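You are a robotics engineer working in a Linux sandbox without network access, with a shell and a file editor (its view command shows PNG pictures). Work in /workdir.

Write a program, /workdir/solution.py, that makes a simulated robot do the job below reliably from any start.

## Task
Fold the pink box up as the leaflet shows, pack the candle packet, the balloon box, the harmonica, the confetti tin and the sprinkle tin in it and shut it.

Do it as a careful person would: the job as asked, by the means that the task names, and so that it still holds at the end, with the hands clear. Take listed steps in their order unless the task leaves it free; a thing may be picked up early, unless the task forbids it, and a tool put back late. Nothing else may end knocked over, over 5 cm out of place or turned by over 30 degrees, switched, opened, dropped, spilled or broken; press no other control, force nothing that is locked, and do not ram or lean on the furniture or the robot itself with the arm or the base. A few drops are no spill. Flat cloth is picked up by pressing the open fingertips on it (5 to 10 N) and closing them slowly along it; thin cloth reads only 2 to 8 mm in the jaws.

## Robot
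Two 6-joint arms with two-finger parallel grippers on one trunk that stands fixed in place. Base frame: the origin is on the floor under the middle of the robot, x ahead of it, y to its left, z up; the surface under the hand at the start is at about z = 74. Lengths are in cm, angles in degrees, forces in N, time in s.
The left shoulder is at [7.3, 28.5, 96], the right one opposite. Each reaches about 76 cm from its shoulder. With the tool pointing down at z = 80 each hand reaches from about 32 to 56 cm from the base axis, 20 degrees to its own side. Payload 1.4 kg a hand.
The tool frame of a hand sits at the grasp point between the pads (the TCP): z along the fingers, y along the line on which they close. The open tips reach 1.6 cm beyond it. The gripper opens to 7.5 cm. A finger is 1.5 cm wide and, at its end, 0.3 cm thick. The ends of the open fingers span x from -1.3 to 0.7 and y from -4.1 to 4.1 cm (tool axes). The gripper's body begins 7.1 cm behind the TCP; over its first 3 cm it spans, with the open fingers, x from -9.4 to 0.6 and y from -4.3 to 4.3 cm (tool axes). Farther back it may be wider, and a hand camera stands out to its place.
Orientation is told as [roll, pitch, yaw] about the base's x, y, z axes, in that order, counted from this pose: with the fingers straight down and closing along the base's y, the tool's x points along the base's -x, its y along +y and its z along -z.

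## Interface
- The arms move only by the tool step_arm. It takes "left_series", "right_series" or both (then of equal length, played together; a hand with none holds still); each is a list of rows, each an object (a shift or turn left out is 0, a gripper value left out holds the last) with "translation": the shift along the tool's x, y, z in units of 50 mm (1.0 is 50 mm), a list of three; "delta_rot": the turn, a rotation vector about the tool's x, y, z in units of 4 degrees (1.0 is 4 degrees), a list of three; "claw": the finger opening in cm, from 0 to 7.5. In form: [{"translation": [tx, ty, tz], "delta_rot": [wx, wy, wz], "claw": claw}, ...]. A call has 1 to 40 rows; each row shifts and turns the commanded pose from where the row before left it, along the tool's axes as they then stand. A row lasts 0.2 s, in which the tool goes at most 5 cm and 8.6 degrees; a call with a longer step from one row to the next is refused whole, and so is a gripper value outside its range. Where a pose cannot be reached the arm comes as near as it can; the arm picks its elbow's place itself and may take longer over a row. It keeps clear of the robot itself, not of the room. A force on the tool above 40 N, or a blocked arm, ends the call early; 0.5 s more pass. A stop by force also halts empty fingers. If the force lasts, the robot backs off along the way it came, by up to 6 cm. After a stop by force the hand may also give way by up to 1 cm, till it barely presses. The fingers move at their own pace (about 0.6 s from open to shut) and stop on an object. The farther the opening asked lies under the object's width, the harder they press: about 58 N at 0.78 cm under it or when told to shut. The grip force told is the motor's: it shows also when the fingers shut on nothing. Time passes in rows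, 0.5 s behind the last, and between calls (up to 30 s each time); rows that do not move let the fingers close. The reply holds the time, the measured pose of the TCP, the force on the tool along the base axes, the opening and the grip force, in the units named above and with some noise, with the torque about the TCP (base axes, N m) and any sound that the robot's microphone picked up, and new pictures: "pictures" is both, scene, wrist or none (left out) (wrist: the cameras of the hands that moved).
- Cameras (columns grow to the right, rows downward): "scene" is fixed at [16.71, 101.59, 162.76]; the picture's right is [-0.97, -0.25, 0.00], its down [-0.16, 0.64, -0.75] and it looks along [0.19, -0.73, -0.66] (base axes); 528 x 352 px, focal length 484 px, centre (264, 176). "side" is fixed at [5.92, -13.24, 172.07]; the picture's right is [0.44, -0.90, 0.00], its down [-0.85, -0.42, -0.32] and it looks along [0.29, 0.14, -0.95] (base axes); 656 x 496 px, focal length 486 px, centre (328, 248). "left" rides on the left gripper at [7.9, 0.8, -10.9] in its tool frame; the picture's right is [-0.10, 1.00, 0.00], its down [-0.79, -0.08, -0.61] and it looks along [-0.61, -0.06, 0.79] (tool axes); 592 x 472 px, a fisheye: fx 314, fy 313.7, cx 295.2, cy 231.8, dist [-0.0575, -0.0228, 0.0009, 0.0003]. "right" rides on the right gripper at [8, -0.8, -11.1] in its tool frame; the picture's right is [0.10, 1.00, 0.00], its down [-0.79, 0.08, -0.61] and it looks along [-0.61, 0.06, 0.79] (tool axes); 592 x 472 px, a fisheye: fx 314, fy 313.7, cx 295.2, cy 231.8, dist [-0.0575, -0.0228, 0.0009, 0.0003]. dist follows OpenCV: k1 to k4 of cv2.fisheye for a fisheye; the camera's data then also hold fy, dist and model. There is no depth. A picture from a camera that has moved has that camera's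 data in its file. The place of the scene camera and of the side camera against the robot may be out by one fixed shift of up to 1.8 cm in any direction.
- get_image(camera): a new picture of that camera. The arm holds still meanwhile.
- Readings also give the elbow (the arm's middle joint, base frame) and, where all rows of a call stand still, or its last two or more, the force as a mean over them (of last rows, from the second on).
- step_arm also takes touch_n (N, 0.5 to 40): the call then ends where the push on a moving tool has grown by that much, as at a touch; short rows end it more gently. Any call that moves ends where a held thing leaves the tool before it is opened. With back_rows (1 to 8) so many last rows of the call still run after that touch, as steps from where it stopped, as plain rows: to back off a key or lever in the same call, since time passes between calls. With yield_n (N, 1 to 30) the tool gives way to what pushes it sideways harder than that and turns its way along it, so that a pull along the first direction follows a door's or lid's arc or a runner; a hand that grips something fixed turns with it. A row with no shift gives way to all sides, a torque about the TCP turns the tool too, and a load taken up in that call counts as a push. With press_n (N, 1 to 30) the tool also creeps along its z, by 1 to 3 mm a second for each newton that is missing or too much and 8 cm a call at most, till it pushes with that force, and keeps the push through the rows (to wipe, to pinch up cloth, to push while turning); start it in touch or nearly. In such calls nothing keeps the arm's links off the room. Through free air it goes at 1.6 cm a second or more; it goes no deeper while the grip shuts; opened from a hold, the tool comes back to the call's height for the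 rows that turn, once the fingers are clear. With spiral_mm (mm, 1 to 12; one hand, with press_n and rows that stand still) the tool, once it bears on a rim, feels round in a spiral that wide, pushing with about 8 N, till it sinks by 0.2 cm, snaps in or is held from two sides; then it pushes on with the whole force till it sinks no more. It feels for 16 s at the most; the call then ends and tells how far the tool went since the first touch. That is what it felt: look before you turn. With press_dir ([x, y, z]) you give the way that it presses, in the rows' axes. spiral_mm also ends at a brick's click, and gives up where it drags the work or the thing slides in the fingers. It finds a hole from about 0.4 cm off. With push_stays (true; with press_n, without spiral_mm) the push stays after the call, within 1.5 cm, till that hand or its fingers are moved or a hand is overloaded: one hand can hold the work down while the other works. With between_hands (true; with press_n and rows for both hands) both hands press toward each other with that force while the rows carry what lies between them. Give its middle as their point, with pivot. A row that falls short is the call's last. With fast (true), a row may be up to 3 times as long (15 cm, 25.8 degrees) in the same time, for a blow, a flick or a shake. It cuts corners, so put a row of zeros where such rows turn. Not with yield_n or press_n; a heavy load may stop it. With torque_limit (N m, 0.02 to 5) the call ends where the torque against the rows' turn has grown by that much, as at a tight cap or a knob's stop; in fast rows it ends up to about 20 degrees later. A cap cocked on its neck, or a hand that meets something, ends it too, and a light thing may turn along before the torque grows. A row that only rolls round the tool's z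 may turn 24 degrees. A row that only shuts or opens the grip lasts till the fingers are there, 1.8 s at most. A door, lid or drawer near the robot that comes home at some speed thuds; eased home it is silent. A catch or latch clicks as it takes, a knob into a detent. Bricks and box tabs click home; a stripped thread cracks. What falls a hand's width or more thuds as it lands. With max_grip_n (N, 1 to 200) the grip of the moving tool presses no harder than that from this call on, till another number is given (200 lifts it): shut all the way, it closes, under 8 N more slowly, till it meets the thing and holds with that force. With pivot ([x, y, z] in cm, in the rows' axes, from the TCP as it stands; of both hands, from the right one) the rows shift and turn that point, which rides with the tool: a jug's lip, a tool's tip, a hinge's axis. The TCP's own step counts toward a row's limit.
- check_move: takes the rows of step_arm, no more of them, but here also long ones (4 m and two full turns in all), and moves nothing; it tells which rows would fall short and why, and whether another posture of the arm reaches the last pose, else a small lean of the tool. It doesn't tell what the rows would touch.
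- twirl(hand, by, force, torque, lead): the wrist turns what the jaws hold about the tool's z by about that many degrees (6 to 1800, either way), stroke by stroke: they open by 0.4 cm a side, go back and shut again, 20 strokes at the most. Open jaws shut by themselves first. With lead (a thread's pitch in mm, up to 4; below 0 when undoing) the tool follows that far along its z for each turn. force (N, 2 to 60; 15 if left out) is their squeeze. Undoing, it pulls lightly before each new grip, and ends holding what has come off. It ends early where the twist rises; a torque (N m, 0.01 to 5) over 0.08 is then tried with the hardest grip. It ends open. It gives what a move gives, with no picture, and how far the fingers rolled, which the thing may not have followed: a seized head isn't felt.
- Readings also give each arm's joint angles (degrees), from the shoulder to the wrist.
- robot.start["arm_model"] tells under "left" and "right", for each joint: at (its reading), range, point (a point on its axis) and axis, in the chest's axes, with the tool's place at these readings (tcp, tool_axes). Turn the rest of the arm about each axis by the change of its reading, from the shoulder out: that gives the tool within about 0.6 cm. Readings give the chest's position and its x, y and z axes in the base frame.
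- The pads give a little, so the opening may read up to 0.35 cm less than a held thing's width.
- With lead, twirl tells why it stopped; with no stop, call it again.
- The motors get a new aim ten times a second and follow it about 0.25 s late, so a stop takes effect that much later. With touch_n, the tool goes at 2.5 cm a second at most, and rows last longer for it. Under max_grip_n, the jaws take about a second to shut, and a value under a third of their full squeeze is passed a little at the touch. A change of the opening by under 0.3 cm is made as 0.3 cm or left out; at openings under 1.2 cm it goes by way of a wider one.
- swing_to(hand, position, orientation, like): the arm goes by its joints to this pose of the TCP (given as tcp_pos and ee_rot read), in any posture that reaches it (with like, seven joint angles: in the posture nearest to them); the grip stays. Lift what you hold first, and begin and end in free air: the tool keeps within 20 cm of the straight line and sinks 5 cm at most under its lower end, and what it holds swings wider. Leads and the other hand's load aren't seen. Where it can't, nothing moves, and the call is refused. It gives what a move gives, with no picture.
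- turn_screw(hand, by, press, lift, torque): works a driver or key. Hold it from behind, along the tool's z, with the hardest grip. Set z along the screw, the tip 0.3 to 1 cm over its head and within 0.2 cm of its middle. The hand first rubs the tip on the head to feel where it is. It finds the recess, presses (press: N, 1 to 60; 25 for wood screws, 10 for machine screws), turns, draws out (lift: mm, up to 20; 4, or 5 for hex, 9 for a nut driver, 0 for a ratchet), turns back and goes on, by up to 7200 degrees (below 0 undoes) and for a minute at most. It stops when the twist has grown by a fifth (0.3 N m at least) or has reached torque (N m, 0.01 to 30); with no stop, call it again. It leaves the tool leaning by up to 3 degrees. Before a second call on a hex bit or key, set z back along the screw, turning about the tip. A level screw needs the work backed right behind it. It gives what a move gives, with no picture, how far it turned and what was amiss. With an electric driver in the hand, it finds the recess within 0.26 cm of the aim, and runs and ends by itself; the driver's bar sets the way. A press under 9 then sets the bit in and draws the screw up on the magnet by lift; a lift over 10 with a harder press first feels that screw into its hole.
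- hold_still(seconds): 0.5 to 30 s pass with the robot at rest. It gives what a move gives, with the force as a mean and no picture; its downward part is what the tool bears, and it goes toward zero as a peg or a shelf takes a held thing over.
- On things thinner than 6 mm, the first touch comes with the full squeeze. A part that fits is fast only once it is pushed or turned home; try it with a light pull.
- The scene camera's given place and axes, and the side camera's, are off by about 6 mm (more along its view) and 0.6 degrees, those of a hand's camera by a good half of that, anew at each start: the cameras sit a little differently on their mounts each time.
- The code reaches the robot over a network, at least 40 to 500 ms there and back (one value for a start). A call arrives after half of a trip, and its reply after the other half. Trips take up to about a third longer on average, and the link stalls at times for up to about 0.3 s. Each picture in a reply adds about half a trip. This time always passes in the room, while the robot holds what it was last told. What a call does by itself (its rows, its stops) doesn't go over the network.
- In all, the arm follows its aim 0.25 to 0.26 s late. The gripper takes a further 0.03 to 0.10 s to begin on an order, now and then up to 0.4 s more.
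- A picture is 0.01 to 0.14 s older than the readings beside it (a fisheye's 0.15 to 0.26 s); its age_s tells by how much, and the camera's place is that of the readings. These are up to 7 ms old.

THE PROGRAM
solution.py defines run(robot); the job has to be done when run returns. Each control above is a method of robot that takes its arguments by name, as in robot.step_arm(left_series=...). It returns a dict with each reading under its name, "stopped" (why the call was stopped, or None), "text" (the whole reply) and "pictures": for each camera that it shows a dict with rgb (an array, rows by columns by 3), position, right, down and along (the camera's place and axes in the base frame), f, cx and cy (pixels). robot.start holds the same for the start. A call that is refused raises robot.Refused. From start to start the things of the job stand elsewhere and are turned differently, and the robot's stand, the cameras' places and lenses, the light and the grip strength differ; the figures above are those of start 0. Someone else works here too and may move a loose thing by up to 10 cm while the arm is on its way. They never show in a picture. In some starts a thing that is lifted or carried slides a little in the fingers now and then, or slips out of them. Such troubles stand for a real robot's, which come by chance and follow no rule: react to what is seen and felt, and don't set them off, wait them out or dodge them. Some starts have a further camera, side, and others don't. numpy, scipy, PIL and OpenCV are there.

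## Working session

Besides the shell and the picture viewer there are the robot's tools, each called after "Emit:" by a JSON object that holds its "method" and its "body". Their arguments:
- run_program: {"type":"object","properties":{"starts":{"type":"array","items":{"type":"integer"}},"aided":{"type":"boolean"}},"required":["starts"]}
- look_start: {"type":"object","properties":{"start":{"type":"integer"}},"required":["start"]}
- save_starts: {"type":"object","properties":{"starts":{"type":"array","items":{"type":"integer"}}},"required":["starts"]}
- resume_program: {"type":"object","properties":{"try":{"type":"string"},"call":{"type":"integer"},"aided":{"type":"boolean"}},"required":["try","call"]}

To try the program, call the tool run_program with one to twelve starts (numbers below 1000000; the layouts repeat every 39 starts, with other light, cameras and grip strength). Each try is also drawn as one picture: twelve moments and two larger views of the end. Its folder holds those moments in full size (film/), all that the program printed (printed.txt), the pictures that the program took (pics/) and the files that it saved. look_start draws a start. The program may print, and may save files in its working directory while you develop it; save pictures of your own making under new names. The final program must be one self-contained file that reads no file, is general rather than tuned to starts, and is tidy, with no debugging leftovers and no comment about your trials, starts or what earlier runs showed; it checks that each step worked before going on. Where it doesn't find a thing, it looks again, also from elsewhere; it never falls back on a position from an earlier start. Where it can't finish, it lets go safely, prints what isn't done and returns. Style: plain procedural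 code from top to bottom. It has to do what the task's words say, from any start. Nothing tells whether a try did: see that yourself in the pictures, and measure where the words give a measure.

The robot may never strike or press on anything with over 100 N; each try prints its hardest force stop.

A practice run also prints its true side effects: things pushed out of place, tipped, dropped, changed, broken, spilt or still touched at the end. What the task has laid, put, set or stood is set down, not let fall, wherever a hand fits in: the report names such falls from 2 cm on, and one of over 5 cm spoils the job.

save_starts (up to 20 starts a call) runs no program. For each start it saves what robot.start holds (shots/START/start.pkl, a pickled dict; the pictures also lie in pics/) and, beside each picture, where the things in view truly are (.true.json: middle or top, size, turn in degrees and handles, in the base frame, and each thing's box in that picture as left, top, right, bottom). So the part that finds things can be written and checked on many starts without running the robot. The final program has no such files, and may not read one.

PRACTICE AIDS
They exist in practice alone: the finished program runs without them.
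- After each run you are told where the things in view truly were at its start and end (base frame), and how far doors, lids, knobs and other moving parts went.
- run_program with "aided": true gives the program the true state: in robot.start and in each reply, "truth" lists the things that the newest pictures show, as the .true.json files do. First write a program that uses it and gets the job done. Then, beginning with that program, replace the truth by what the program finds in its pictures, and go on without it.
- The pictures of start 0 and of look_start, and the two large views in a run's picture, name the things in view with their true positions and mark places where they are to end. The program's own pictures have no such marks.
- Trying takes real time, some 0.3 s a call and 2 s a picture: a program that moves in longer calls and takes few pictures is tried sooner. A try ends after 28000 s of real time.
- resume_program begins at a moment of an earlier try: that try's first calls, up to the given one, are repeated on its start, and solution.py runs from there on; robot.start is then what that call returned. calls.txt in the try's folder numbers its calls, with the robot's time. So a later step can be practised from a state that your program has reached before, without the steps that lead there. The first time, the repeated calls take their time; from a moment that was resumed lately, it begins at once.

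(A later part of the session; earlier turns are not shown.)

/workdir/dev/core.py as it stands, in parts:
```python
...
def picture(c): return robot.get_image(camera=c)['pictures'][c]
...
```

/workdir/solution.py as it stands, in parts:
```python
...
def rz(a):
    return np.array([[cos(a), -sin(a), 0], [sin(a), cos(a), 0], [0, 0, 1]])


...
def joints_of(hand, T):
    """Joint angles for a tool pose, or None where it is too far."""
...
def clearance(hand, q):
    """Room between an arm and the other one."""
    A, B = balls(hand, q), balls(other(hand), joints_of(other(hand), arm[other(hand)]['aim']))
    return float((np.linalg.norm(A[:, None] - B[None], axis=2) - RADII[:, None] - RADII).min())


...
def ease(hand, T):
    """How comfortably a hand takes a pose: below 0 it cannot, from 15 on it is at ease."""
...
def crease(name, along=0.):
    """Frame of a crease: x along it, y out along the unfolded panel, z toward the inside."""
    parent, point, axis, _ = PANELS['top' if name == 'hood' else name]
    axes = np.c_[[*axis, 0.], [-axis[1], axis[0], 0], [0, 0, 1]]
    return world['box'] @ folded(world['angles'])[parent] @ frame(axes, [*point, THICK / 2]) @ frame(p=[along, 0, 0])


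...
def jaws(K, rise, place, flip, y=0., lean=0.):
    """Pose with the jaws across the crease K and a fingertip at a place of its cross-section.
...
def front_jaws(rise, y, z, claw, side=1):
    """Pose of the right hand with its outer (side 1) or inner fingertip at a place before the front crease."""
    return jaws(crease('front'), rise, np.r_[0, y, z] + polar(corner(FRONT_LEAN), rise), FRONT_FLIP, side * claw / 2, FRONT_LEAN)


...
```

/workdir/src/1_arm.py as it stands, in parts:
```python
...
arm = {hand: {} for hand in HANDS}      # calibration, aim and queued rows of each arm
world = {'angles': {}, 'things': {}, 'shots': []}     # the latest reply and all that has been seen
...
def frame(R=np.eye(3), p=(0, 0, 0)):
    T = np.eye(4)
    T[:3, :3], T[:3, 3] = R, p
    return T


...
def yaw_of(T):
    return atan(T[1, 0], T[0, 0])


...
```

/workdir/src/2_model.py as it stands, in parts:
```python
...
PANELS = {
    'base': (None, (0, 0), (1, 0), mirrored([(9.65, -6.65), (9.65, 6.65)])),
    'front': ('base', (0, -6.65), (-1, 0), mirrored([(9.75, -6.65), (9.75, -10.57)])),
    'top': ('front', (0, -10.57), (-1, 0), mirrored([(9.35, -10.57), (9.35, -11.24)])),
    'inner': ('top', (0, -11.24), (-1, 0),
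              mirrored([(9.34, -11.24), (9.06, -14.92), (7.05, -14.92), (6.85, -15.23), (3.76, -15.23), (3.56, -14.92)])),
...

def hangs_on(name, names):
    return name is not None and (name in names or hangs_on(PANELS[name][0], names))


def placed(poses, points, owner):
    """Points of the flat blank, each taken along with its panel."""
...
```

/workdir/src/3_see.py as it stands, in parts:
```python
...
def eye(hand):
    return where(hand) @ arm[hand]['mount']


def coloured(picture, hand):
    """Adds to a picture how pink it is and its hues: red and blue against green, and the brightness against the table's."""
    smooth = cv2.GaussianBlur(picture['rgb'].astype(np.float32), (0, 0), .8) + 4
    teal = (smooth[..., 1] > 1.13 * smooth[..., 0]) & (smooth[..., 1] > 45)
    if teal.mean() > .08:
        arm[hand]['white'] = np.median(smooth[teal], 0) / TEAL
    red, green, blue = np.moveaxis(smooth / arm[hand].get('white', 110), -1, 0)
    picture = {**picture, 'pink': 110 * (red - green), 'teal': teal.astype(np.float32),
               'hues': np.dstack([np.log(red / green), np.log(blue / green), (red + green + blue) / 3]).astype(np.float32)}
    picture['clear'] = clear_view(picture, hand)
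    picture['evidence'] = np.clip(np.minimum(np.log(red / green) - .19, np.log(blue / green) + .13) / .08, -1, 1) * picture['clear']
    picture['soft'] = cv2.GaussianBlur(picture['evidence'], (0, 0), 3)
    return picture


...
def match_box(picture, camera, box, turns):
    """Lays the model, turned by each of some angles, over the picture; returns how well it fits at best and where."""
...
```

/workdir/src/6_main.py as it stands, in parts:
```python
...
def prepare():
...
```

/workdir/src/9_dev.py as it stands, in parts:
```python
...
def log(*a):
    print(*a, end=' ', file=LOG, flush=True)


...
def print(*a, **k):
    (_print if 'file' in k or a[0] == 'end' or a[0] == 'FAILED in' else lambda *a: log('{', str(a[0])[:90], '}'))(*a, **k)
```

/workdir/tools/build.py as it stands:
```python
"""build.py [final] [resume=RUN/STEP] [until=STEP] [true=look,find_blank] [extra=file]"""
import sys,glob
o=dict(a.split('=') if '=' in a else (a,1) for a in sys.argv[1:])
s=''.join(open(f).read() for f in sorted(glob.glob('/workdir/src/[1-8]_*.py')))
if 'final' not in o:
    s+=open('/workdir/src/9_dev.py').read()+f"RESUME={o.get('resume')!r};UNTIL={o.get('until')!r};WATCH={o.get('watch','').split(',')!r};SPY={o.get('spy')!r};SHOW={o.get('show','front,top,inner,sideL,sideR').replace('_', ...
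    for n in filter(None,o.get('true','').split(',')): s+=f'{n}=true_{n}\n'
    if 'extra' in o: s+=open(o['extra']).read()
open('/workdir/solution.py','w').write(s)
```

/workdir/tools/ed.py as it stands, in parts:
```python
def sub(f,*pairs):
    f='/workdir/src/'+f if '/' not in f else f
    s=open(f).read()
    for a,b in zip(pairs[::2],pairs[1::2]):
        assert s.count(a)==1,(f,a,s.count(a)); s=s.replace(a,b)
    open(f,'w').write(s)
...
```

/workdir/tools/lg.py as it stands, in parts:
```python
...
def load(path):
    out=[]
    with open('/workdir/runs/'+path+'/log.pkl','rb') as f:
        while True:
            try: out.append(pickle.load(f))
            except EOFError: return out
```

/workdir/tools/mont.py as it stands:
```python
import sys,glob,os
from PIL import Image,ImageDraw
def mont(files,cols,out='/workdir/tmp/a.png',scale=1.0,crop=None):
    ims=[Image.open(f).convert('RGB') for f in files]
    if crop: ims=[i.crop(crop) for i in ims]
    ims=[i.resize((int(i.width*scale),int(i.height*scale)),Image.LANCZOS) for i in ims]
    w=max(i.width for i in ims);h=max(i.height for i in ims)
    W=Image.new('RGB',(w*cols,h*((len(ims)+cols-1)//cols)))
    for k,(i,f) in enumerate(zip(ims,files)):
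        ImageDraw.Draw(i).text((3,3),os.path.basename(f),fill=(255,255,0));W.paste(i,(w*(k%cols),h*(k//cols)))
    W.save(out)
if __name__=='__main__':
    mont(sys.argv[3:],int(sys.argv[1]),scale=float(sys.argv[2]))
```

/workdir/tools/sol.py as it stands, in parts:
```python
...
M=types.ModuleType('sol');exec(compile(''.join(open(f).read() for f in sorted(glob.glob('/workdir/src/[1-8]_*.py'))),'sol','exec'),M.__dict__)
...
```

```bash
cd /workdir && export OMP_NUM_THREADS=1 OPENBLAS_NUM_THREADS=1 && cat tools/ed.py tools/sol.py tools/lg.py tools/tr.sh tools/w.py; ls runs/117_start1/ runs/117_start1/pics | head -30; cat tools/looks.py | head -40
```

```text
def sub(f,*pairs):
    f='/workdir/src/'+f if '/' not in f else f
    s=open(f).read()
    for a,b in zip(pairs[::2],pairs[1::2]):
        assert s.count(a)==1,(f,a,s.count(a)); s=s.replace(a,b)
    open(f,'w').write(s)
def cut(f,a,b,new):
    """replace from marker a up to marker b"""
    f='/workdir/src/'+f if '/' not in f else f
    s=open(f).read();i=s.index(a);j=s.index(b,i+1) if b else len(s)
    open(f,'w').write(s[:i]+new+s[j:])
"""import the current sources as a module (no dev part)"""
import glob,types,numpy as np
M=types.ModuleType('sol');exec(compile(''.join(open(f).read() for f in sorted(glob.glob('/workdir/src/[1-8]_*.py'))),'sol','exec'),M.__dict__)
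np.set_printoptions(precision=1,suppress=True,linewidth=200,legacy='1.25')
import pickle
def load(path):
    out=[]
    with open('/workdir/runs/'+path+'/log.pkl','rb') as f:
        while True:
            try: out.append(pickle.load(f))
            except EOFError: return out
#!/bin/bash
# tr.sh RUN [pattern]: traces of all starts of a run
for d in /workdir/runs/$1_*; do echo "== ${d##*/}"; grep -E "${2:-.}" $d/trace.txt | sed -E 's/( recover)+/ recover/g; s/ c( c)+/ c+/g' | cut -c1-${3:-1500}; done
"""w.py RUN FROM TO names [hand]: true angles per call, box pose, fingertip in the box frame"""
import sys,glob,pickle;sys.path.insert(0,'/workdir/tools')
from lg import load
from sol import *
N={'sL':'left side','sR':'right side','feL':'left front ear','feR':'right front ear','beL':'left back ear','beR':'right back ear','fr':'front wall','top':'wall top','in':'inner wall','back':'back wall','lid':'lid','flap':'lid flap','wL':'left lid wing','wR':'right lid wing'}
run,a,b,names=sys.argv[1],int(sys.argv[2]),int(sys.argv[3]),sys.argv[4].split(',');hands=sys.argv[5].split(',') if sys.argv[5:] else []
L=load(run);g=np.eye(4);off={h:np.zeros(6) for h in M.HANDS};B=None
cks=[pickle.load(open(f,'rb')) for f in glob.glob(f'/workdir/runs/{run}/*.ck')]
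if cks:
    ck=min(cks,key=lambda c:abs(c[2]-a));g=ck[1].get('gauge',g);off={h:ck[0][h]['offset'] for h in M.HANDS}
for e in L:
    if e[0]!='call' or not a<=e[1]<=b or e[2]=='get_image':continue
    r=e[4];t={x['name'].replace('pink box ',''):x for x in r.get('truth') or []};p=t.get('pink box')
    if p:B=g@M.frame(M.rz(p['yaw']),[*p['centre'][:2],74])
    o=[str(e[1])]+[f"{n}={t[N[n]]['now']:.0f}" for n in names if N[n] in t]+(['@%.1f,%.1f/%.0f'%(*p['centre'][:2],p['yaw'])+(' t%d'%p['tilt'] if p['tilt']>1 else '')] if p else [])
    for h in hands:
        if h+'_series' in e[3] and B is not None:
            T=M.inv(B)@M.pose_of(h,np.delete(np.array(r[h+'_joint angles']),2)+off[h])
            o.append(h[0]+'%.1f,%.1f,%.1f'%tuple(M.put(T,[0,0,1.6]))+' F%d,%d,%d'%tuple(-np.round(B[:3,:3].T@r[h+'_contact_force']))+' w%.1f'%r[h+'_grip_width'])
    print(*o,(r['stopped'] or '')[22:60],r.get('heard') or '')
runs/117_start1/:
103_carry.ck
108_carry.ck
33_scan_table.ck
45_move_thing.ck
59_move_thing.ck
76_prise.ck
84_stroke.ck
87_stroke.ck
90_stroke.ck
98_carry.ck
calls.txt
clear_way.ck
film
film.png
log.pkl
pics
prepare.ck
printed.txt
solution.py
trace.txt

runs/117_start1/pics:
000_left.json
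000_left.png
000_right.json
000_right.png
000_scene.json
000_scene.png
000_side.json
"""dataset of look pictures with truth"""
import sys,glob,pickle,os;sys.path.insert(0,'/workdir/tools')
from lg import load
import numpy as np,cv2
N={'sideL':'left side','sideR':'right side','front earL':'left front ear','front earR':'right front ear','back earL':'left back ear','back earR':'right back ear','front':'front wall','top':'wall top','inner':'inner wall','back':'back wall','lid':'lid','flap':'lid flap','wingL':'left lid wing','wingR':'right lid wing'}
def looks(run):
    out=[];ang={};pics=[p for p in sorted(glob.glob(f'/workdir/runs/{run}/pics/*.png'),key=lambda p:int(os.path.basename(p).split('_')[0])) if '/000_' not in p];k=-1
    for e in load(run):
        if e[0]=='call':
            k+=e[2]=='get_image'
            t={x['name'].replace('pink box ',''):x for x in e[4].get('truth') or []}
            ang.update({n:t[m]['now'] for n,m in N.items() if m in t})
        if e[0]=='look':
            d=dict(e[4]);t={x['name'].replace('pink box ',''):x for x in d['truth'] or []}
            d.update(pic=pics[k],run=run,n=e[1],hand=e[2],names=e[3],true=dict(ang),fresh={n for n,m in N.items() if m in t},tb=t.get('pink box'),things={k:v for k,v in t.items() if k not in N.values() and k!='pink box'})
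            del d['truth'];out.append(d)
    return out
if __name__=='__main__':
    D=[]
    for r in sorted(glob.glob('/workdir/runs/11[6-9]_*')+glob.glob('/workdir/runs/1[2-9]?_*')):
        r=os.path.basename(r)
        if not os.path.exists(f'/workdir/runs/{r}/log.pkl'): continue
        L=looks(r);pics=sorted(glob.glob(f'/workdir/runs/{r}/pics/*.png'))
        assert all(d['hand'] in d['pic'] for d in L),r
        D+=L
    pickle.dump(D,open('/workdir/tmp/looks.pkl','wb'))
```

```bash
cd /workdir && export OMP_NUM_THREADS=1 OPENBLAS_NUM_THREADS=1 && python - <<'E'
import sys;sys.path.insert(0,'tools')
from ed import *
sub('3_see.py',"""    picture['evidence'] = np.clip(np.minimum(np.log(red / green) - .19, np.log(blue / green) + .13) / .08, -1, 1) * picture['clear']
""","""    rosy = np.minimum(picture['hues'][..., 0] - .19, picture['hues'][..., 1] + .13)
    picture['evidence'] = np.clip(rosy / .08, -1, 1) * picture['clear']
""")
sub('2_model.py','''def hangs_on(name, names):
    return name is not None and (name in names or hangs_on(PANELS[name][0], names))


''','')
E
grep -n "HOOD\|CORNERS\|RIMS\|fit_camera\|hangs_on" src/*.py
cat > tmp/mb.py <<'E'
import sys,glob,json,pickle,cv2;sys.path.insert(0,'/workdir/tools')
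from sol import *
from lg import load
import time
for r in sorted(glob.glob('/workdir/runs/117_*')):
    L=load(r.split('/')[-1]);calls=[e for e in L if e[0]=='call' and e[2]=='get_image'][:2]
    pics=sorted([p for p in glob.glob(r+'/pics/*_left.png') if '/000_' not in p])[:2]
    a,w,n=pickle.load(open(r+'/prepare.ck','rb')) if glob.glob(r+'/prepare.ck') else (None,None,None)
    if a is None: print(r,'no ck'); continue
    M.arm.update(a);M.world.update(w);M.world['angles']={}
    o=[]
    for e,p in zip(calls,pics):
        M.world['now']=e[4]
        for h in M.HANDS: M.arm[h]['offset']=np.zeros(6);M.arm[h]['mount']=M.arm[h]['given mount']
        pic=M.coloured({**M.arm['left']['lens'],'rgb':cv2.imread(p)[...,::-1]},'left')
        t=time.time();s,B=M.match_box(pic,M.eye('left'),M.frame(p=[44,20,74]),range(-80,81,4))
        tb=[x for x in e[4]['truth'] if x['name']=='pink box']
        o.append('%.2f @%.0f,%.0f/%.0f'%(s,*B[:2,3],M.yaw_of(B))+(' true %.0f,%.0f/%.0f'%(*tb[0]['centre'][:2],tb[0]['yaw']) if tb else '')+' %.1fs'%(time.time()-t))
    print(r[-8:],*o,sep=' | ')
E
python tmp/mb.py
```

```text
Traceback (most recent call last):
  File "/workdir/tmp/mb.py", line 15, in <module>
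    pic=M.coloured({**M.arm['left']['lens'],'rgb':cv2.imread(p)[...,::-1]},'left')
  File "sol", line 648, in coloured
  File "sol", line 670, in clear_view
  File "sol", line 230, in opening
KeyError: 'left_grip_width'
```

```bash
cd /workdir && export OMP_NUM_THREADS=1 OPENBLAS_NUM_THREADS=1 && sed -i "s/M.world\['now'\]=e\[4\]/M.world['now']=[x[4] for x in L if x[0]=='call' and x[1]<e[1] and 'left_grip_width' in x[4]][-1]/" tmp/mb.py && python tmp/mb.py
```

```text
7_start0 | 0.59 @35,14/-20 true 39,12/-16 0.1s | 0.65 @34,14/-20 true 39,12/-16 0.1s
7_start1 | 0.82 @54,20/24 true 54,20/21 0.1s | 0.73 @54,20/24 true 54,20/21 0.1s
_start10 | 0.69 @48,30/-40 true 42,28/-35 0.1s | 0.47 @41,32/-44 true 42,28/-35 0.1s
_start13 | 0.45 @36,24/32 true 36,23/31 0.1s | 0.68 @36,24/32 true 36,23/31 0.1s
_start15 | 0.45 @42,33/8 true 42,34/8 0.1s | 0.78 @44,34/8 true 42,34/8 0.1s
7_start2 | 0.77 @56,20/24 true 54,20/22 0.1s | 0.70 @56,20/24 true 54,20/22 0.1s
_start23 | 0.59 @32,8/-4 true 33,10/-7 0.1s | 0.62 @31,9/0 true 33,10/-7 0.1s
_start27 | 0.61 @54,6/-36 true 52,8/-31 0.1s | 0.73 @56,5/-36 true 52,8/-31 0.1s
_start30 | 0.49 @36,22/16 true 36,22/19 0.1s | 0.73 @36,23/16 true 36,22/19 0.1s
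_start31 | 0.75 @52,27/-36 true 53,26/-36 0.1s | 0.72 @50,27/-36 true 53,26/-36 0.1s
_start33 | 0.89 @46,4/-4 true 46,4/-6 0.1s | 0.76 @46,3/-4 true 46,4/-6 0.1s
7_start8 | 0.83 @50,13/0 true 50,14/1 0.1s | 0.75 @50,13/0 true 50,14/1 0.1s
```

```bash
cd /workdir && export OMP_NUM_THREADS=1 OPENBLAS_NUM_THREADS=1 && ls runs/117_start10/pics | head -14 | tr '\n' ' '; python tools/mont.py 4 .6 $(ls runs/117_start10/pics/*_left.png | grep -v /000_ | head -2) $(ls runs/117_start0/pics/*_left.png | grep -v /000_ | head -2)
```

```text
000_left.json 000_left.png 000_right.json 000_right.png 000_scene.json 000_scene.png 000_side.json 000_side.png 004_left.json 004_left.png 007_left.json 007_left.png 009_left.json 009_left.png 
```

View /workdir/tmp/a.png

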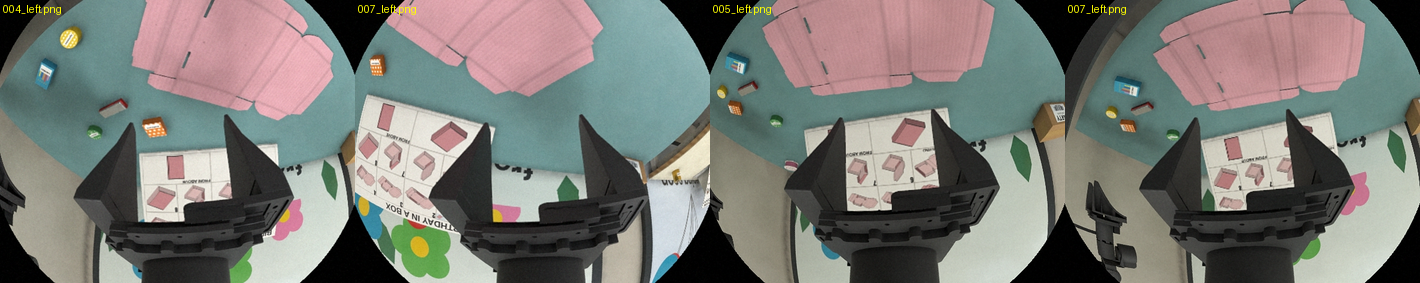

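```bash
cd /workdir && export OMP_NUM_THREADS=1 OPENBLAS_NUM_THREADS=1 && cat > tmp/ct.py <<'E'
import sys;sys.path.insert(0,'/workdir/tools')
from sol import *
for h in M.HANDS: M.arm[h].update(offset=np.zeros(6))
M.world['angles']={**M.LOCKED}
for x in (36,38,40,42):
  o=[]
  for y in (12,14,17):
    for yaw in (-5,5):
      M.world['box']=M.frame(M.rz(yaw),[x,y,74])
      M.arm['right']['aim']=M.front_jaws(90,.1,.7,.9)
      T=M.jaws(M.crease('front', -6), 150, [0, -.35, M.WALL + .55], -1, 0, -3)
      q=M.joints_of('left',T)
      o.append('%.0f/%.1f'%(M.ease('left',T),M.clearance('left',q)) if q is not None else 'X')
  print(x,*o)
E
python tmp/ct.py; python tools/build.py && python -c "import ast;ast.parse(open('solution.py').read())"
```

```text
36 10/3.3 10/3.3 10/3.3 10/3.3 10/3.3 10/3.3
38 10/3.3 10/3.3 10/3.3 10/3.3 10/3.3 10/3.3
40 10/3.3 10/3.3 10/3.3 10/3.3 10/3.3 10/3.3
42 10/3.3 10/3.3 10/3.3 10/3.3 10/3.3 10/3.3
```

Emit:
{"method": "run_program", "body": {"starts": [10,13,15,23,30,31,0,27,1,8,33,2], "aided": true}}

```text
start 10: the program ran to its end; ended at 989 s after 418 calls; force stops 0; side effects: none; picture: runs/118_start10/film.png
truly, at the start (base frame, cm): pink box middle [41.7, 27.8, 74.1], turned -35.0 degrees; candle packet middle [32.7, -8.4, 74.8], turned -154.0 degrees; pink box inside top [41.8, 27.9, 74.3], turned -35.0 degrees; balloon box middle [57.7, 7.6, 74.9], turned -94.0 degrees; harmonica middle [48.6, 1.2, 74.8], turned 98.0 degrees; confetti tin middle [54.7, -9.2, 74.8], turned 98.0 degrees; sprinkle tin middle [29.2, 3.2, 74.9], turned -69.0 degrees; pink box wall top middle [35.4, 18.8, 74.1], turned to -0.0 degrees (shut 90.0, open 0.0); pink box front wall middle [36.7, 20.7, 74.1], turned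 to -0.0 degrees (shut 90.0, open 0.0); pink box inner wall middle [34.1, 17.0, 74.1], turned to 0.0 degrees (shut 90.0, open 0.0); pink box left front ear middle [27.2, 27.3, 74.1], turned to 0.0 degrees (shut 90.0, open 0.0); pink box left side middle [32.2, 34.5, 74.1], turned to 0.0 degrees (shut 90.0, open 0.0); pink box right front ear middle [46.1, 13.9, 74.1], turned to 0.0 degrees (shut 90.0, open 0.0); pink box right side middle [51.2, 21.0, 74.1], turned to 0.0 degrees (shut 90.0, open 0.0); pink box back wall middle [46.7, 34.8, 74.1], turned to -0.0 degrees (shut 90.0, open 0.0); pink box left back ear middle [37.2, 41.4, 74.1], turned to 0.0 degrees (shut 90.0, open 0.0)
truly, at the end (base frame, cm): pink box middle [41.5, 16.0, 74.2], turned 3.0 degrees; candle packet middle [32.9, -19.9, 74.8], turned -68.0 degrees; pink box inside top [41.4, 16.2, 74.3], turned 3.0 degrees; balloon box middle [41.4, -13.8, 74.9], turned -64.0 degrees; harmonica middle [51.5, -13.7, 74.8], turned 18.0 degrees; confetti tin middle [45.4, -23.8, 74.8], turned 109.0 degrees; sprinkle tin middle [45.3, -33.7, 74.9], turned -136.0 degrees; pink box lid flap middle [40.0, 40.3, 74.6], turned to 16.5 degrees (shut 90.0, open 0.0); pink box lid middle [40.5, 32.7, 74.1], turned to 0.0 degrees (shut 90.0, open 0.0); pink box left lid wing middle [29.8, 32.4, 74.2], turned to 0.1 degrees (shut 90.0, open 0.0); pink box right lid wing middle [51.1, 33.6, 74.2], turned to 0.4 degrees (shut 90.0, open 0.0); pink box back wall middle [40.9, 24.6, 74.2], turned to -0.0 degrees (shut 90.0, open 0.0); pink box left back ear middle [31.3, 24.0, 76.1], turned to 0.0 degrees (shut 90.0, open 0.0); pink box right back ear middle [50.6, 25.1, 76.1], turned to 0.2 degrees (shut 90.0, open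 0.0); pink box left side middle [31.8, 15.5, 76.1], turned to 88.9 degrees (shut 90.0, open 0.0); pink box right side middle [51.1, 16.6, 76.1], turned to 88.9 degrees (shut 90.0, open 0.0)
truly, parts that move: pink box wall top turns from 90 (shut) to 0 (open) degrees: -0 at the start, -0 to 95.2 on the way, 90.9 at the end; pink box front wall turns from 90 (shut) to 0 (open) degrees: -0 at the start, -0 to 92.2 on the way, 89.2 at the end; pink box inner wall turns from 90 (shut) to 0 (open) degrees: 0 at the start, -1.3 to 108.7 on the way, 88 at the end; pink box left front ear turns from 90 (shut) to 0 (open) degrees: 0 at the start, 0 to 116 on the way, 89.5 at the end; pink box left side turns from 90 (shut) to 0 (open) degrees: 0 at the start, 0 to 89.5 on the way, 88.9 at the end; pink box right front ear turns from 90 (shut) to 0 (open) degrees: 0 at the start, 0 to 107.7 on the way, 89.5 at the end; pink box right side turns from 90 (shut) to 0 (open) degrees: 0 at the start, 0 to 92.3 on the way, 88.9 at the end; pink box back wall turns from 90 (shut) to 0 (open) degrees: -0 at the start, -0.8 to 0.5 on the way, -0 at the end
FAILED in crease_lid 415 folding the flap

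start 13: the program ran to its end; ended at 1308 s after 530 calls; force stops 0; side effects: none; picture: runs/118_start13/film.png
truly, at the start (base frame, cm): pink box middle [35.5, 22.9, 74.1], turned 31.0 degrees; candle packet middle [38.4, -5.5, 74.8], turned -83.0 degrees; pink box inside top [35.5, 23.1, 74.3], turned 31.0 degrees; balloon box middle [51.1, -5.9, 74.9], turned 168.0 degrees; harmonica middle [23.1, 3.6, 74.8], turned -157.0 degrees; confetti tin middle [54.7, 3.0, 74.8], turned 37.0 degrees; sprinkle tin middle [54.0, -13.6, 74.9], turned 150.0 degrees; pink box front wall middle [40.0, 15.5, 74.1], turned to -0.0 degrees (shut 90.0, open 0.0); pink box left side middle [25.6, 17.0, 74.1], turned to 0.0 degrees (shut 90.0, open 0.0); pink box wall top middle [41.1, 13.5, 74.1], turned to -0.0 degrees (shut 90.0, open 0.0); pink box back wall middle [31.1, 30.3, 74.1], turned to -0.0 degrees (shut 90.0, open 0.0); pink box left front ear middle [30.0, 9.5, 74.1], turned to 0.0 degrees (shut 90.0, open 0.0); pink box inner wall middle [42.3, 11.6, 74.1], turned to 0.0 degrees (shut 90.0, open 0.0); pink box left back ear middle [21.2, 24.4, 74.1], turned to 0.0 degrees (shut 90.0, open 0.0); pink box right side middle [45.5, 28.9, 74.1], turned to 0.0 degrees (shut 90.0, open 0.0); pink box right front ear middle [50.0, 21.3, 74.1], turned to 0.0 degrees (shut 90.0, open 0.0)
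truly, at the end (base frame, cm): pink box middle [41.2, 2.6, 74.1], turned 8.0 degrees; candle packet middle [45.6, 1.6, 75.1], turned -81.0 degrees; pink box inside top [41.2, 2.7, 74.3], turned 8.0 degrees; balloon box middle [35.5, 3.6, 75.2], turned 100.0 degrees; harmonica middle [37.5, -0.5, 75.1], turned -172.0 degrees; confetti tin middle [45.5, 6.5, 75.1], turned 148.0 degrees; sprinkle tin middle [40.8, 6.2, 75.2], turned 159.0 degrees; pink box lid middle [40.1, 10.5, 83.2], turned to 49.7 degrees (shut 90.0, open 0.0); pink box lid flap middle [40.5, 7.9, 89.8], turned to 59.4 degrees (shut 90.0, open 0.0); pink box left lid wing middle [31.2, 7.7, 83.2], turned to 88.3 degrees (shut 90.0, open 0.0); pink box back wall middle [40.1, 10.4, 75.7], turned to 51.0 degrees (shut 90.0, open 0.0); pink box right lid wing middle [49.4, 10.3, 83.2], turned to 90.9 degrees (shut 90.0, open 0.0); pink box left back ear middle [33.0, 7.8, 76.1], turned to 88.3 degrees (shut 90.0, open 0.0); pink box right back ear middle [47.7, 9.9, 76.1], turned to 88.8 degrees (shut 90.0, open 0.0); pink box left front ear middle [34.9, -4.7, 76.1], turned to 89.5 degrees (shut 90.0, open 0.0); pink box wall top middle [42.1, -3.7, 78.1], turned to 90.2 degrees (shut 90.0, open 0.0)
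truly, parts that move: pink box front wall turns from 90 (shut) to 0 (open) degrees: -0 at the start, -0 to 90.7 on the way, 89.2 at the end; pink box left side turns from 90 (shut) to 0 (open) degrees: 0 at the start, 0 to 89.5 on the way, 88.9 at the end; pink box wall top turns from 90 (shut) to 0 (open) degrees: -0 at the start, -0 to 90.3 on the way, 90.2 at the end; pink box back wall turns from 90 (shut) to 0 (open) degrees: -0 at the start, -0.1 to 90.9 on the way, 51 at the end; pink box left front ear turns from 90 (shut) to 0 (open) degrees: 0 at the start, 0 to 117.4 on the way, 89.5 at the end; pink box inner wall turns from 90 (shut) to 0 (open) degrees: 0 at the start, -1.3 to 112.1 on the way, 88.7 at the end; pink box left back ear turns from 90 (shut) to 0 (open) degrees: 0 at the start, 0 to 172 on the way, 88.3 at the end; pink box right side turns from 90 (shut) to 0 (open) degrees: 0 at the start, 0 to 90 on the way, 89.3 at the end
end 530 {'sR': 90, 'sL': 90, 'feL': 90, 'feR': 90, 'top': 90, 'fr': 89, 'in': 89, 'flap': 84, 'wL': 85, 'wR': 93, 'beR': 93, 'beL': 98, 'back': 78, 'lid': 100}

start 15: the program ran to its end; ended at 1370 s after 577 calls; force stops 0; side effects: none; picture: runs/118_start15/film.png
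truly, at the start (base frame, cm): pink box middle [41.8, 34.5, 74.1], turned 8.0 degrees; candle packet middle [28.8, -8.0, 74.8], turned -126.0 degrees; pink box inside top [41.8, 34.6, 74.3], turned 8.0 degrees; balloon box middle [49.6, -2.3, 74.9], turned -67.0 degrees; harmonica middle [35.8, 7.2, 74.8], turned 173.0 degrees; confetti tin middle [27.9, 3.1, 74.8], turned -80.0 degrees; sprinkle tin middle [37.7, -0.4, 74.9], turned 73.0 degrees; pink box left side middle [30.3, 32.8, 74.1], turned to 0.0 degrees (shut 90.0, open 0.0); pink box back wall middle [40.6, 43.0, 74.1], turned to -0.0 degrees (shut 90.0, open 0.0); pink box front wall middle [43.0, 25.9, 74.1], turned to -0.0 degrees (shut 90.0, open 0.0); pink box left back ear middle [29.1, 41.3, 74.1], turned to 0.0 degrees (shut 90.0, open 0.0); pink box left front ear middle [31.6, 24.2, 74.1], turned to 0.0 degrees (shut 90.0, open 0.0); pink box wall top middle [43.4, 23.7, 74.1], turned to -0.0 degrees (shut 90.0, open 0.0); pink box inner wall middle [43.7, 21.5, 74.1], turned to 0.0 degrees (shut 90.0, open 0.0); pink box right side middle [53.3, 36.1, 74.1], turned to 0.0 degrees (shut 90.0, open 0.0); pink box lid middle [39.4, 51.0, 74.1], turned to -0.0 degrees (shut 90.0, open 0.0)
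truly, at the end (base frame, cm): pink box middle [41.7, 3.8, 74.1], turned 10.0 degrees; candle packet middle [46.1, 2.8, 75.1], turned 102.0 degrees; pink box inside top [41.7, 3.9, 74.3], turned 10.0 degrees; balloon box middle [36.4, 4.7, 75.2], turned -79.0 degrees; harmonica middle [38.2, 0.5, 75.1], turned -168.0 degrees; confetti tin middle [45.9, 7.5, 75.1], turned -46.0 degrees; sprinkle tin middle [41.1, 7.3, 75.2], turned 82.0 degrees; pink box back wall middle [40.5, 10.4, 76.1], turned to 87.0 degrees (shut 90.0, open 0.0); pink box left back ear middle [33.3, 8.7, 76.1], turned to 89.4 degrees (shut 90.0, open 0.0); pink box right back ear middle [47.9, 11.4, 76.1], turned to 89.3 degrees (shut 90.0, open 0.0); pink box left front ear middle [35.8, -3.8, 76.1], turned to 89.5 degrees (shut 90.0, open 0.0); pink box lid middle [41.6, 4.5, 77.7], turned to 96.1 degrees (shut 90.0, open 0.0); pink box wall top middle [42.9, -2.5, 78.0], turned to 90.9 degrees (shut 90.0, open 0.0); pink box left lid wing middle [32.5, 2.6, 76.3], turned to 87.3 degrees (shut 90.0, open 0.0); pink box front wall middle [42.9, -2.8, 76.1], turned to 89.2 degrees (shut 90.0, open 0.0); pink box left side middle [32.2, 2.0, 76.1], turned to 89.7 degrees (shut 90.0, open 0.0)
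truly, parts that move: pink box left side turns from 90 (shut) to 0 (open) degrees: 0 at the start, 0 to 89.7 on the way, 89.7 at the end; pink box back wall turns from 90 (shut) to 0 (open) degrees: -0 at the start, -0.2 to 90.8 on the way, 87 at the end; pink box front wall turns from 90 (shut) to 0 (open) degrees: -0 at the start, -0.1 to 92.4 on the way, 89.2 at the end; pink box left back ear turns from 90 (shut) to 0 (open) degrees: 0 at the start, 0 to 172 on the way, 89.4 at the end; pink box left front ear turns from 90 (shut) to 0 (open) degrees: 0 at the start, 0 to 119.3 on the way, 89.5 at the end; pink box wall top turns from 90 (shut) to 0 (open) degrees: -0 at the start, -0 to 94.9 on the way, 90.9 at the end; pink box inner wall turns from 90 (shut) to 0 (open) degrees: 0 at the start, -1.3 to 108.3 on the way, 88.1 at the end; pink box right side turns from 90 (shut) to 0 (open) degrees: 0 at the start, 0 to 92.3 on the way, 89.7 at the end
end 577 {'sL': 89, 'sR': 90, 'feL': 90, 'feR': 90, 'top': 90, 'fr': 89, 'in': 89, 'flap': 54, 'wL': 87, 'wR': 90, 'beR': 92, 'beL': 97, 'back': 80, 'lid': 152}

start 23: the program ran to its end; ended at 1039 s after 400 calls; force stops 2, the hardest at 40 N; side effects: none; picture: runs/118_start23/film.png
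truly, at the start (base frame, cm): pink box middle [33.2, 10.0, 74.1], turned -7.0 degrees; candle packet middle [20.9, -24.7, 74.8], turned 101.0 degrees; pink box inside top [33.2, 10.2, 74.3], turned -7.0 degrees; balloon box middle [46.6, -20.2, 74.9], turned -77.0 degrees; harmonica middle [38.8, -23.8, 74.8], turned -105.0 degrees; confetti tin middle [36.5, -13.9, 74.8], turned -20.0 degrees; sprinkle tin middle [28.9, -16.5, 74.9], turned -125.0 degrees; pink box front wall middle [32.2, 1.5, 74.1], turned to -0.0 degrees (shut 90.0, open 0.0); pink box wall top middle [31.9, -0.8, 74.1], turned to -0.0 degrees (shut 90.0, open 0.0); pink box inner wall middle [31.6, -3.0, 74.1], turned to 0.0 degrees (shut 90.0, open 0.0); pink box left front ear middle [20.6, 2.7, 74.1], turned to 0.0 degrees (shut 90.0, open 0.0); pink box left side middle [21.7, 11.4, 74.1], turned to 0.0 degrees (shut 90.0, open 0.0); pink box right front ear middle [43.7, -0.1, 74.1], turned to 0.0 degrees (shut 90.0, open 0.0); pink box back wall middle [34.3, 18.6, 74.1], turned to -0.0 degrees (shut 90.0, open 0.0); pink box left back ear middle [22.7, 19.9, 74.1], turned to 0.0 degrees (shut 90.0, open 0.0); pink box right side middle [44.7, 8.6, 74.1], turned to 0.0 degrees (shut 90.0, open 0.0)
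truly, at the end (base frame, cm): pink box middle [39.6, 3.4, 74.1], turned 12.0 degrees; candle packet middle [20.9, -24.7, 74.8], turned 101.0 degrees; pink box inside top [39.5, 3.6, 74.3], turned 12.0 degrees; balloon box middle [46.6, -20.2, 74.9], turned -77.0 degrees; harmonica middle [38.8, -23.8, 74.8], turned -105.0 degrees; confetti tin middle [36.5, -13.9, 74.8], turned -20.0 degrees; sprinkle tin middle [28.9, -16.5, 74.9], turned -125.0 degrees; pink box left front ear middle [33.8, -4.3, 76.1], turned to 89.5 degrees (shut 90.0, open 0.0); pink box left side middle [30.1, 1.4, 76.1], turned to 88.9 degrees (shut 90.0, open 0.0); pink box wall top middle [40.9, -2.8, 78.1], turned to 90.1 degrees (shut 90.0, open 0.0); pink box front wall middle [41.0, -3.1, 76.1], turned to 89.2 degrees (shut 90.0, open 0.0); pink box inner wall middle [40.8, -2.4, 76.1], turned to 88.8 degrees (shut 90.0, open 0.0); pink box left back ear middle [30.9, 7.9, 76.1], turned to 91.5 degrees (shut 90.0, open 0.0); pink box right front ear middle [47.9, -1.3, 76.1], turned to 89.5 degrees (shut 90.0, open 0.0); pink box left lid wing middle [27.8, 14.1, 82.4], turned to 88.1 degrees (shut 90.0, open 0.0); pink box back wall middle [37.8, 11.4, 75.4], turned to 40.4 degrees (shut 90.0, open 0.0)
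truly, parts that move: pink box front wall turns from 90 (shut) to 0 (open) degrees: -0 at the start, -0.1 to 90.4 on the way, 89.2 at the end; pink box wall top turns from 90 (shut) to 0 (open) degrees: -0 at the start, -0 to 90.2 on the way, 90.1 at the end; pink box inner wall turns from 90 (shut) to 0 (open) degrees: 0 at the start, -1.1 to 109.8 on the way, 88.8 at the end; pink box left front ear turns from 90 (shut) to 0 (open) degrees: 0 at the start, 0 to 119.8 on the way, 89.5 at the end; pink box left side turns from 90 (shut) to 0 (open) degrees: 0 at the start, 0 to 89 on the way, 88.9 at the end; pink box right front ear turns from 90 (shut) to 0 (open) degrees: 0 at the start, 0 to 104.8 on the way, 89.5 at the end; pink box back wall turns from 90 (shut) to 0 (open) degrees: -0 at the start, -0.2 to 41.5 on the way, 40.4 at the end; pink box left back ear turns from 90 (shut) to 0 (open) degrees: 0 at the start, 0 to 172 on the way, 91.5 at the end
FAILED in pack_all 398 packing the candle packet

start 30: the program ran to its end; ended at 227 s after 90 calls; force stops 0; side effects: none; picture: runs/118_start30/film.png
truly, at the start (base frame, cm): pink box middle [35.7, 21.6, 74.1], turned 19.0 degrees; candle packet middle [39.2, -20.7, 74.8], turned -4.0 degrees; pink box inside top [35.6, 21.8, 74.3], turned 19.0 degrees; balloon box middle [30.2, -2.6, 74.9], turned 147.0 degrees; harmonica middle [21.0, -3.6, 74.8], turned 83.0 degrees; confetti tin middle [42.2, 0.7, 74.8], turned 103.0 degrees; sprinkle tin middle [18.4, 11.1, 74.9], turned -108.0 degrees; pink box left front ear middle [27.7, 9.6, 74.1], turned to 0.0 degrees (shut 90.0, open 0.0); pink box left side middle [24.7, 17.8, 74.1], turned to 0.0 degrees (shut 90.0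, open 0.0); pink box left back ear middle [21.9, 25.9, 74.1], turned to 0.0 degrees (shut 90.0, open 0.0); pink box inner wall middle [40.0, 9.2, 74.1], turned to 0.0 degrees (shut 90.0, open 0.0); pink box wall top middle [39.3, 11.3, 74.1], turned to -0.0 degrees (shut 90.0, open 0.0); pink box back wall middle [32.8, 29.8, 74.1], turned to -0.0 degrees (shut 90.0, open 0.0); pink box front wall middle [38.6, 13.5, 74.1], turned to -0.0 degrees (shut 90.0, open 0.0); pink box left lid wing middle [20.0, 34.1, 74.1], turned to 0.0 degrees (shut 90.0, open 0.0); pink box lid middle [30.2, 37.4, 74.1], turned to -0.0 degrees (shut 90.0, open 0.0)
truly, at the end (base frame, cm): pink box middle [35.7, 21.6, 74.1], turned 19.0 degrees; candle packet middle [39.2, -20.7, 74.8], turned -4.0 degrees; pink box inside top [35.6, 21.8, 74.3], turned 19.0 degrees; balloon box middle [33.2, -13.5, 74.9], turned 124.0 degrees; harmonica middle [21.0, -3.6, 74.8], turned 83.0 degrees; confetti tin middle [45.2, -13.3, 74.8], turned 131.0 degrees; sprinkle tin middle [18.4, 11.1, 74.9], turned -108.0 degrees; pink box lid middle [30.2, 37.4, 74.1], turned to -0.0 degrees (shut 90.0, open 0.0); pink box lid flap middle [27.6, 44.7, 74.1], turned to 0.0 degrees (shut 90.0, open 0.0); pink box back wall middle [32.8, 29.8, 74.1], turned to -0.0 degrees (shut 90.0, open 0.0); pink box right lid wing middle [40.1, 41.2, 74.1], turned to 0.0 degrees (shut 90.0, open 0.0); pink box right back ear middle [43.8, 33.5, 74.1], turned to 0.0 degrees (shut 90.0, open 0.0); pink box left lid wing middle [20.0, 34.1, 74.1], turned to 0.0 degrees (shut 90.0, open 0.0); pink box left back ear middle [21.9, 25.9, 74.1], turned to 0.0 degrees (shut 90.0, open 0.0); pink box right side middle [46.7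, 25.5, 74.1], turned to 0.0 degrees (shut 90.0, open 0.0); pink box left side middle [24.7, 17.8, 74.1], turned to 0.0 degrees (shut 90.0, open 0.0)
truly, parts that move: pink box left front ear turns from 90 (shut) to 0 (open) degrees: 0 at the start, 0 to 0 on the way, 0 at the end; pink box left side turns from 90 (shut) to 0 (open) degrees: 0 at the start, 0 to 0 on the way, 0 at the end; pink box left back ear turns from 90 (shut) to 0 (open) degrees: 0 at the start, 0 to 0 on the way, 0 at the end; pink box inner wall turns from 90 (shut) to 0 (open) degrees: 0 at the start, 0 to 0 on the way, 0 at the end; pink box wall top turns from 90 (shut) to 0 (open) degrees: -0 at the start, -0 to -0 on the way, -0 at the end; pink box back wall turns from 90 (shut) to 0 (open) degrees: -0 at the start, -0 to -0 on the way, -0 at the end; pink box front wall turns from 90 (shut) to 0 (open) degrees: -0 at the start, -0 to -0 on the way, -0 at the end; pink box left lid wing turns from 90 (shut) to 0 (open) degrees: 0 at the start, 0 to 0 on the way, 0 at the end
FAILED in clear_way 88 clearing the table

start 31: the program ran to its end; ended at 1375 s after 515 calls; force stops 0; side effects: none; picture: runs/118_start31/film.png
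truly, at the start (base frame, cm): pink box middle [53.1, 26.2, 74.1], turned -36.0 degrees; candle packet middle [56.5, -17.8, 74.8], turned 40.0 degrees; pink box inside top [53.2, 26.3, 74.3], turned -36.0 degrees; balloon box middle [59.4, -1.1, 74.9], turned 91.0 degrees; harmonica middle [45.6, -3.7, 74.8], turned 171.0 degrees; confetti tin middle [43.2, -19.8, 74.8], turned -99.0 degrees; sprinkle tin middle [66.9, 2.7, 74.9], turned 46.0 degrees; pink box left front ear middle [38.5, 26.0, 74.1], turned to 0.0 degrees (shut 90.0, open 0.0); pink box left side middle [43.7, 33.1, 74.1], turned to 0.0 degrees (shut 90.0, open 0.0); pink box wall top middle [46.6, 17.4, 74.1], turned to -0.0 degrees (shut 90.0, open 0.0); pink box front wall middle [47.9, 19.2, 74.1], turned to -0.0 degrees (shut 90.0, open 0.0); pink box inner wall middle [45.2, 15.6, 74.1], turned to 0.0 degrees (shut 90.0, open 0.0); pink box left back ear middle [48.8, 39.9, 74.1], turned to 0.0 degrees (shut 90.0, open 0.0); pink box back wall middle [58.2, 33.1, 74.1], turned to -0.0 degrees (shut 90.0, open 0.0); pink box right front ear middle [57.2, 12.2, 74.1], turned to 0.0 degrees (shut 90.0, open 0.0); pink box right side middle [62.4, 19.3, 74.1], turned to 0.0 degrees (shut 90.0, open 0.0)
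truly, at the end (base frame, cm): pink box middle [39.3, 2.3, 74.1], turned 10.0 degrees; candle packet middle [43.2, 1.3, 75.1], turned 100.0 degrees; pink box inside top [39.2, 2.5, 74.3], turned 10.0 degrees; balloon box middle [33.9, 3.4, 75.2], turned 102.0 degrees; harmonica middle [35.7, -0.8, 75.1], turned -171.0 degrees; confetti tin middle [43.2, 6.8, 75.1], turned -15.0 degrees; sprinkle tin middle [38.7, 5.9, 75.2], turned 30.0 degrees; pink box back wall middle [38.2, 9.0, 76.1], turned to 87.0 degrees (shut 90.0, open 0.0); pink box left back ear middle [30.9, 7.4, 76.1], turned to 89.4 degrees (shut 90.0, open 0.0); pink box right back ear middle [45.5, 9.8, 76.1], turned to 89.3 degrees (shut 90.0, open 0.0); pink box left front ear middle [33.2, -5.1, 76.1], turned to 89.5 degrees (shut 90.0, open 0.0); pink box wall top middle [40.3, -3.9, 78.0], turned to 92.4 degrees (shut 90.0, open 0.0); pink box front wall middle [40.4, -4.2, 76.1], turned to 89.2 degrees (shut 90.0, open 0.0); pink box lid middle [39.2, 3.0, 77.7], turned to 96.0 degrees (shut 90.0, open 0.0); pink box inner wall middle [40.3, -3.5, 76.1], turned to 86.6 degrees (shut 90.0, open 0.0); pink box lid flap middle [40.2, -3.1, 75.9], turned to 83.3 degrees (shut 90.0, open 0.0)
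truly, parts that move: pink box left front ear turns from 90 (shut) to 0 (open) degrees: 0 at the start, 0 to 107.3 on the way, 89.5 at the end; pink box left side turns from 90 (shut) to 0 (open) degrees: 0 at the start, 0 to 89.7 on the way, 89.7 at the end; pink box wall top turns from 90 (shut) to 0 (open) degrees: -0 at the start, -0 to 92.4 on the way, 92.4 at the end; pink box front wall turns from 90 (shut) to 0 (open) degrees: -0 at the start, -0 to 90.7 on the way, 89.2 at the end; pink box inner wall turns from 90 (shut) to 0 (open) degrees: 0 at the start, -1.3 to 107.6 on the way, 86.6 at the end; pink box left back ear turns from 90 (shut) to 0 (open) degrees: 0 at the start, 0 to 172 on the way, 89.4 at the end; pink box back wall turns from 90 (shut) to 0 (open) degrees: -0 at the start, -0.1 to 90.7 on the way, 87 at the end; pink box right front ear turns from 90 (shut) to 0 (open) degrees: 0 at the start, 0 to 109.9 on the way, 89.5 at the end
end 515 {'sL': 90, 'sR': 90, 'feL': 90, 'feR': 90, 'top': 90, 'fr': 89, 'in': 89, 'flap': 84, 'wL': 86, 'wR': 94, 'beR': 92, 'beL': 93, 'back': 84, 'lid': 94}

start 0: the program ran to its end; ended at 981 s after 415 calls; force stops 2, the hardest at 43 N; side effects: none; picture: runs/118_start0/film.png
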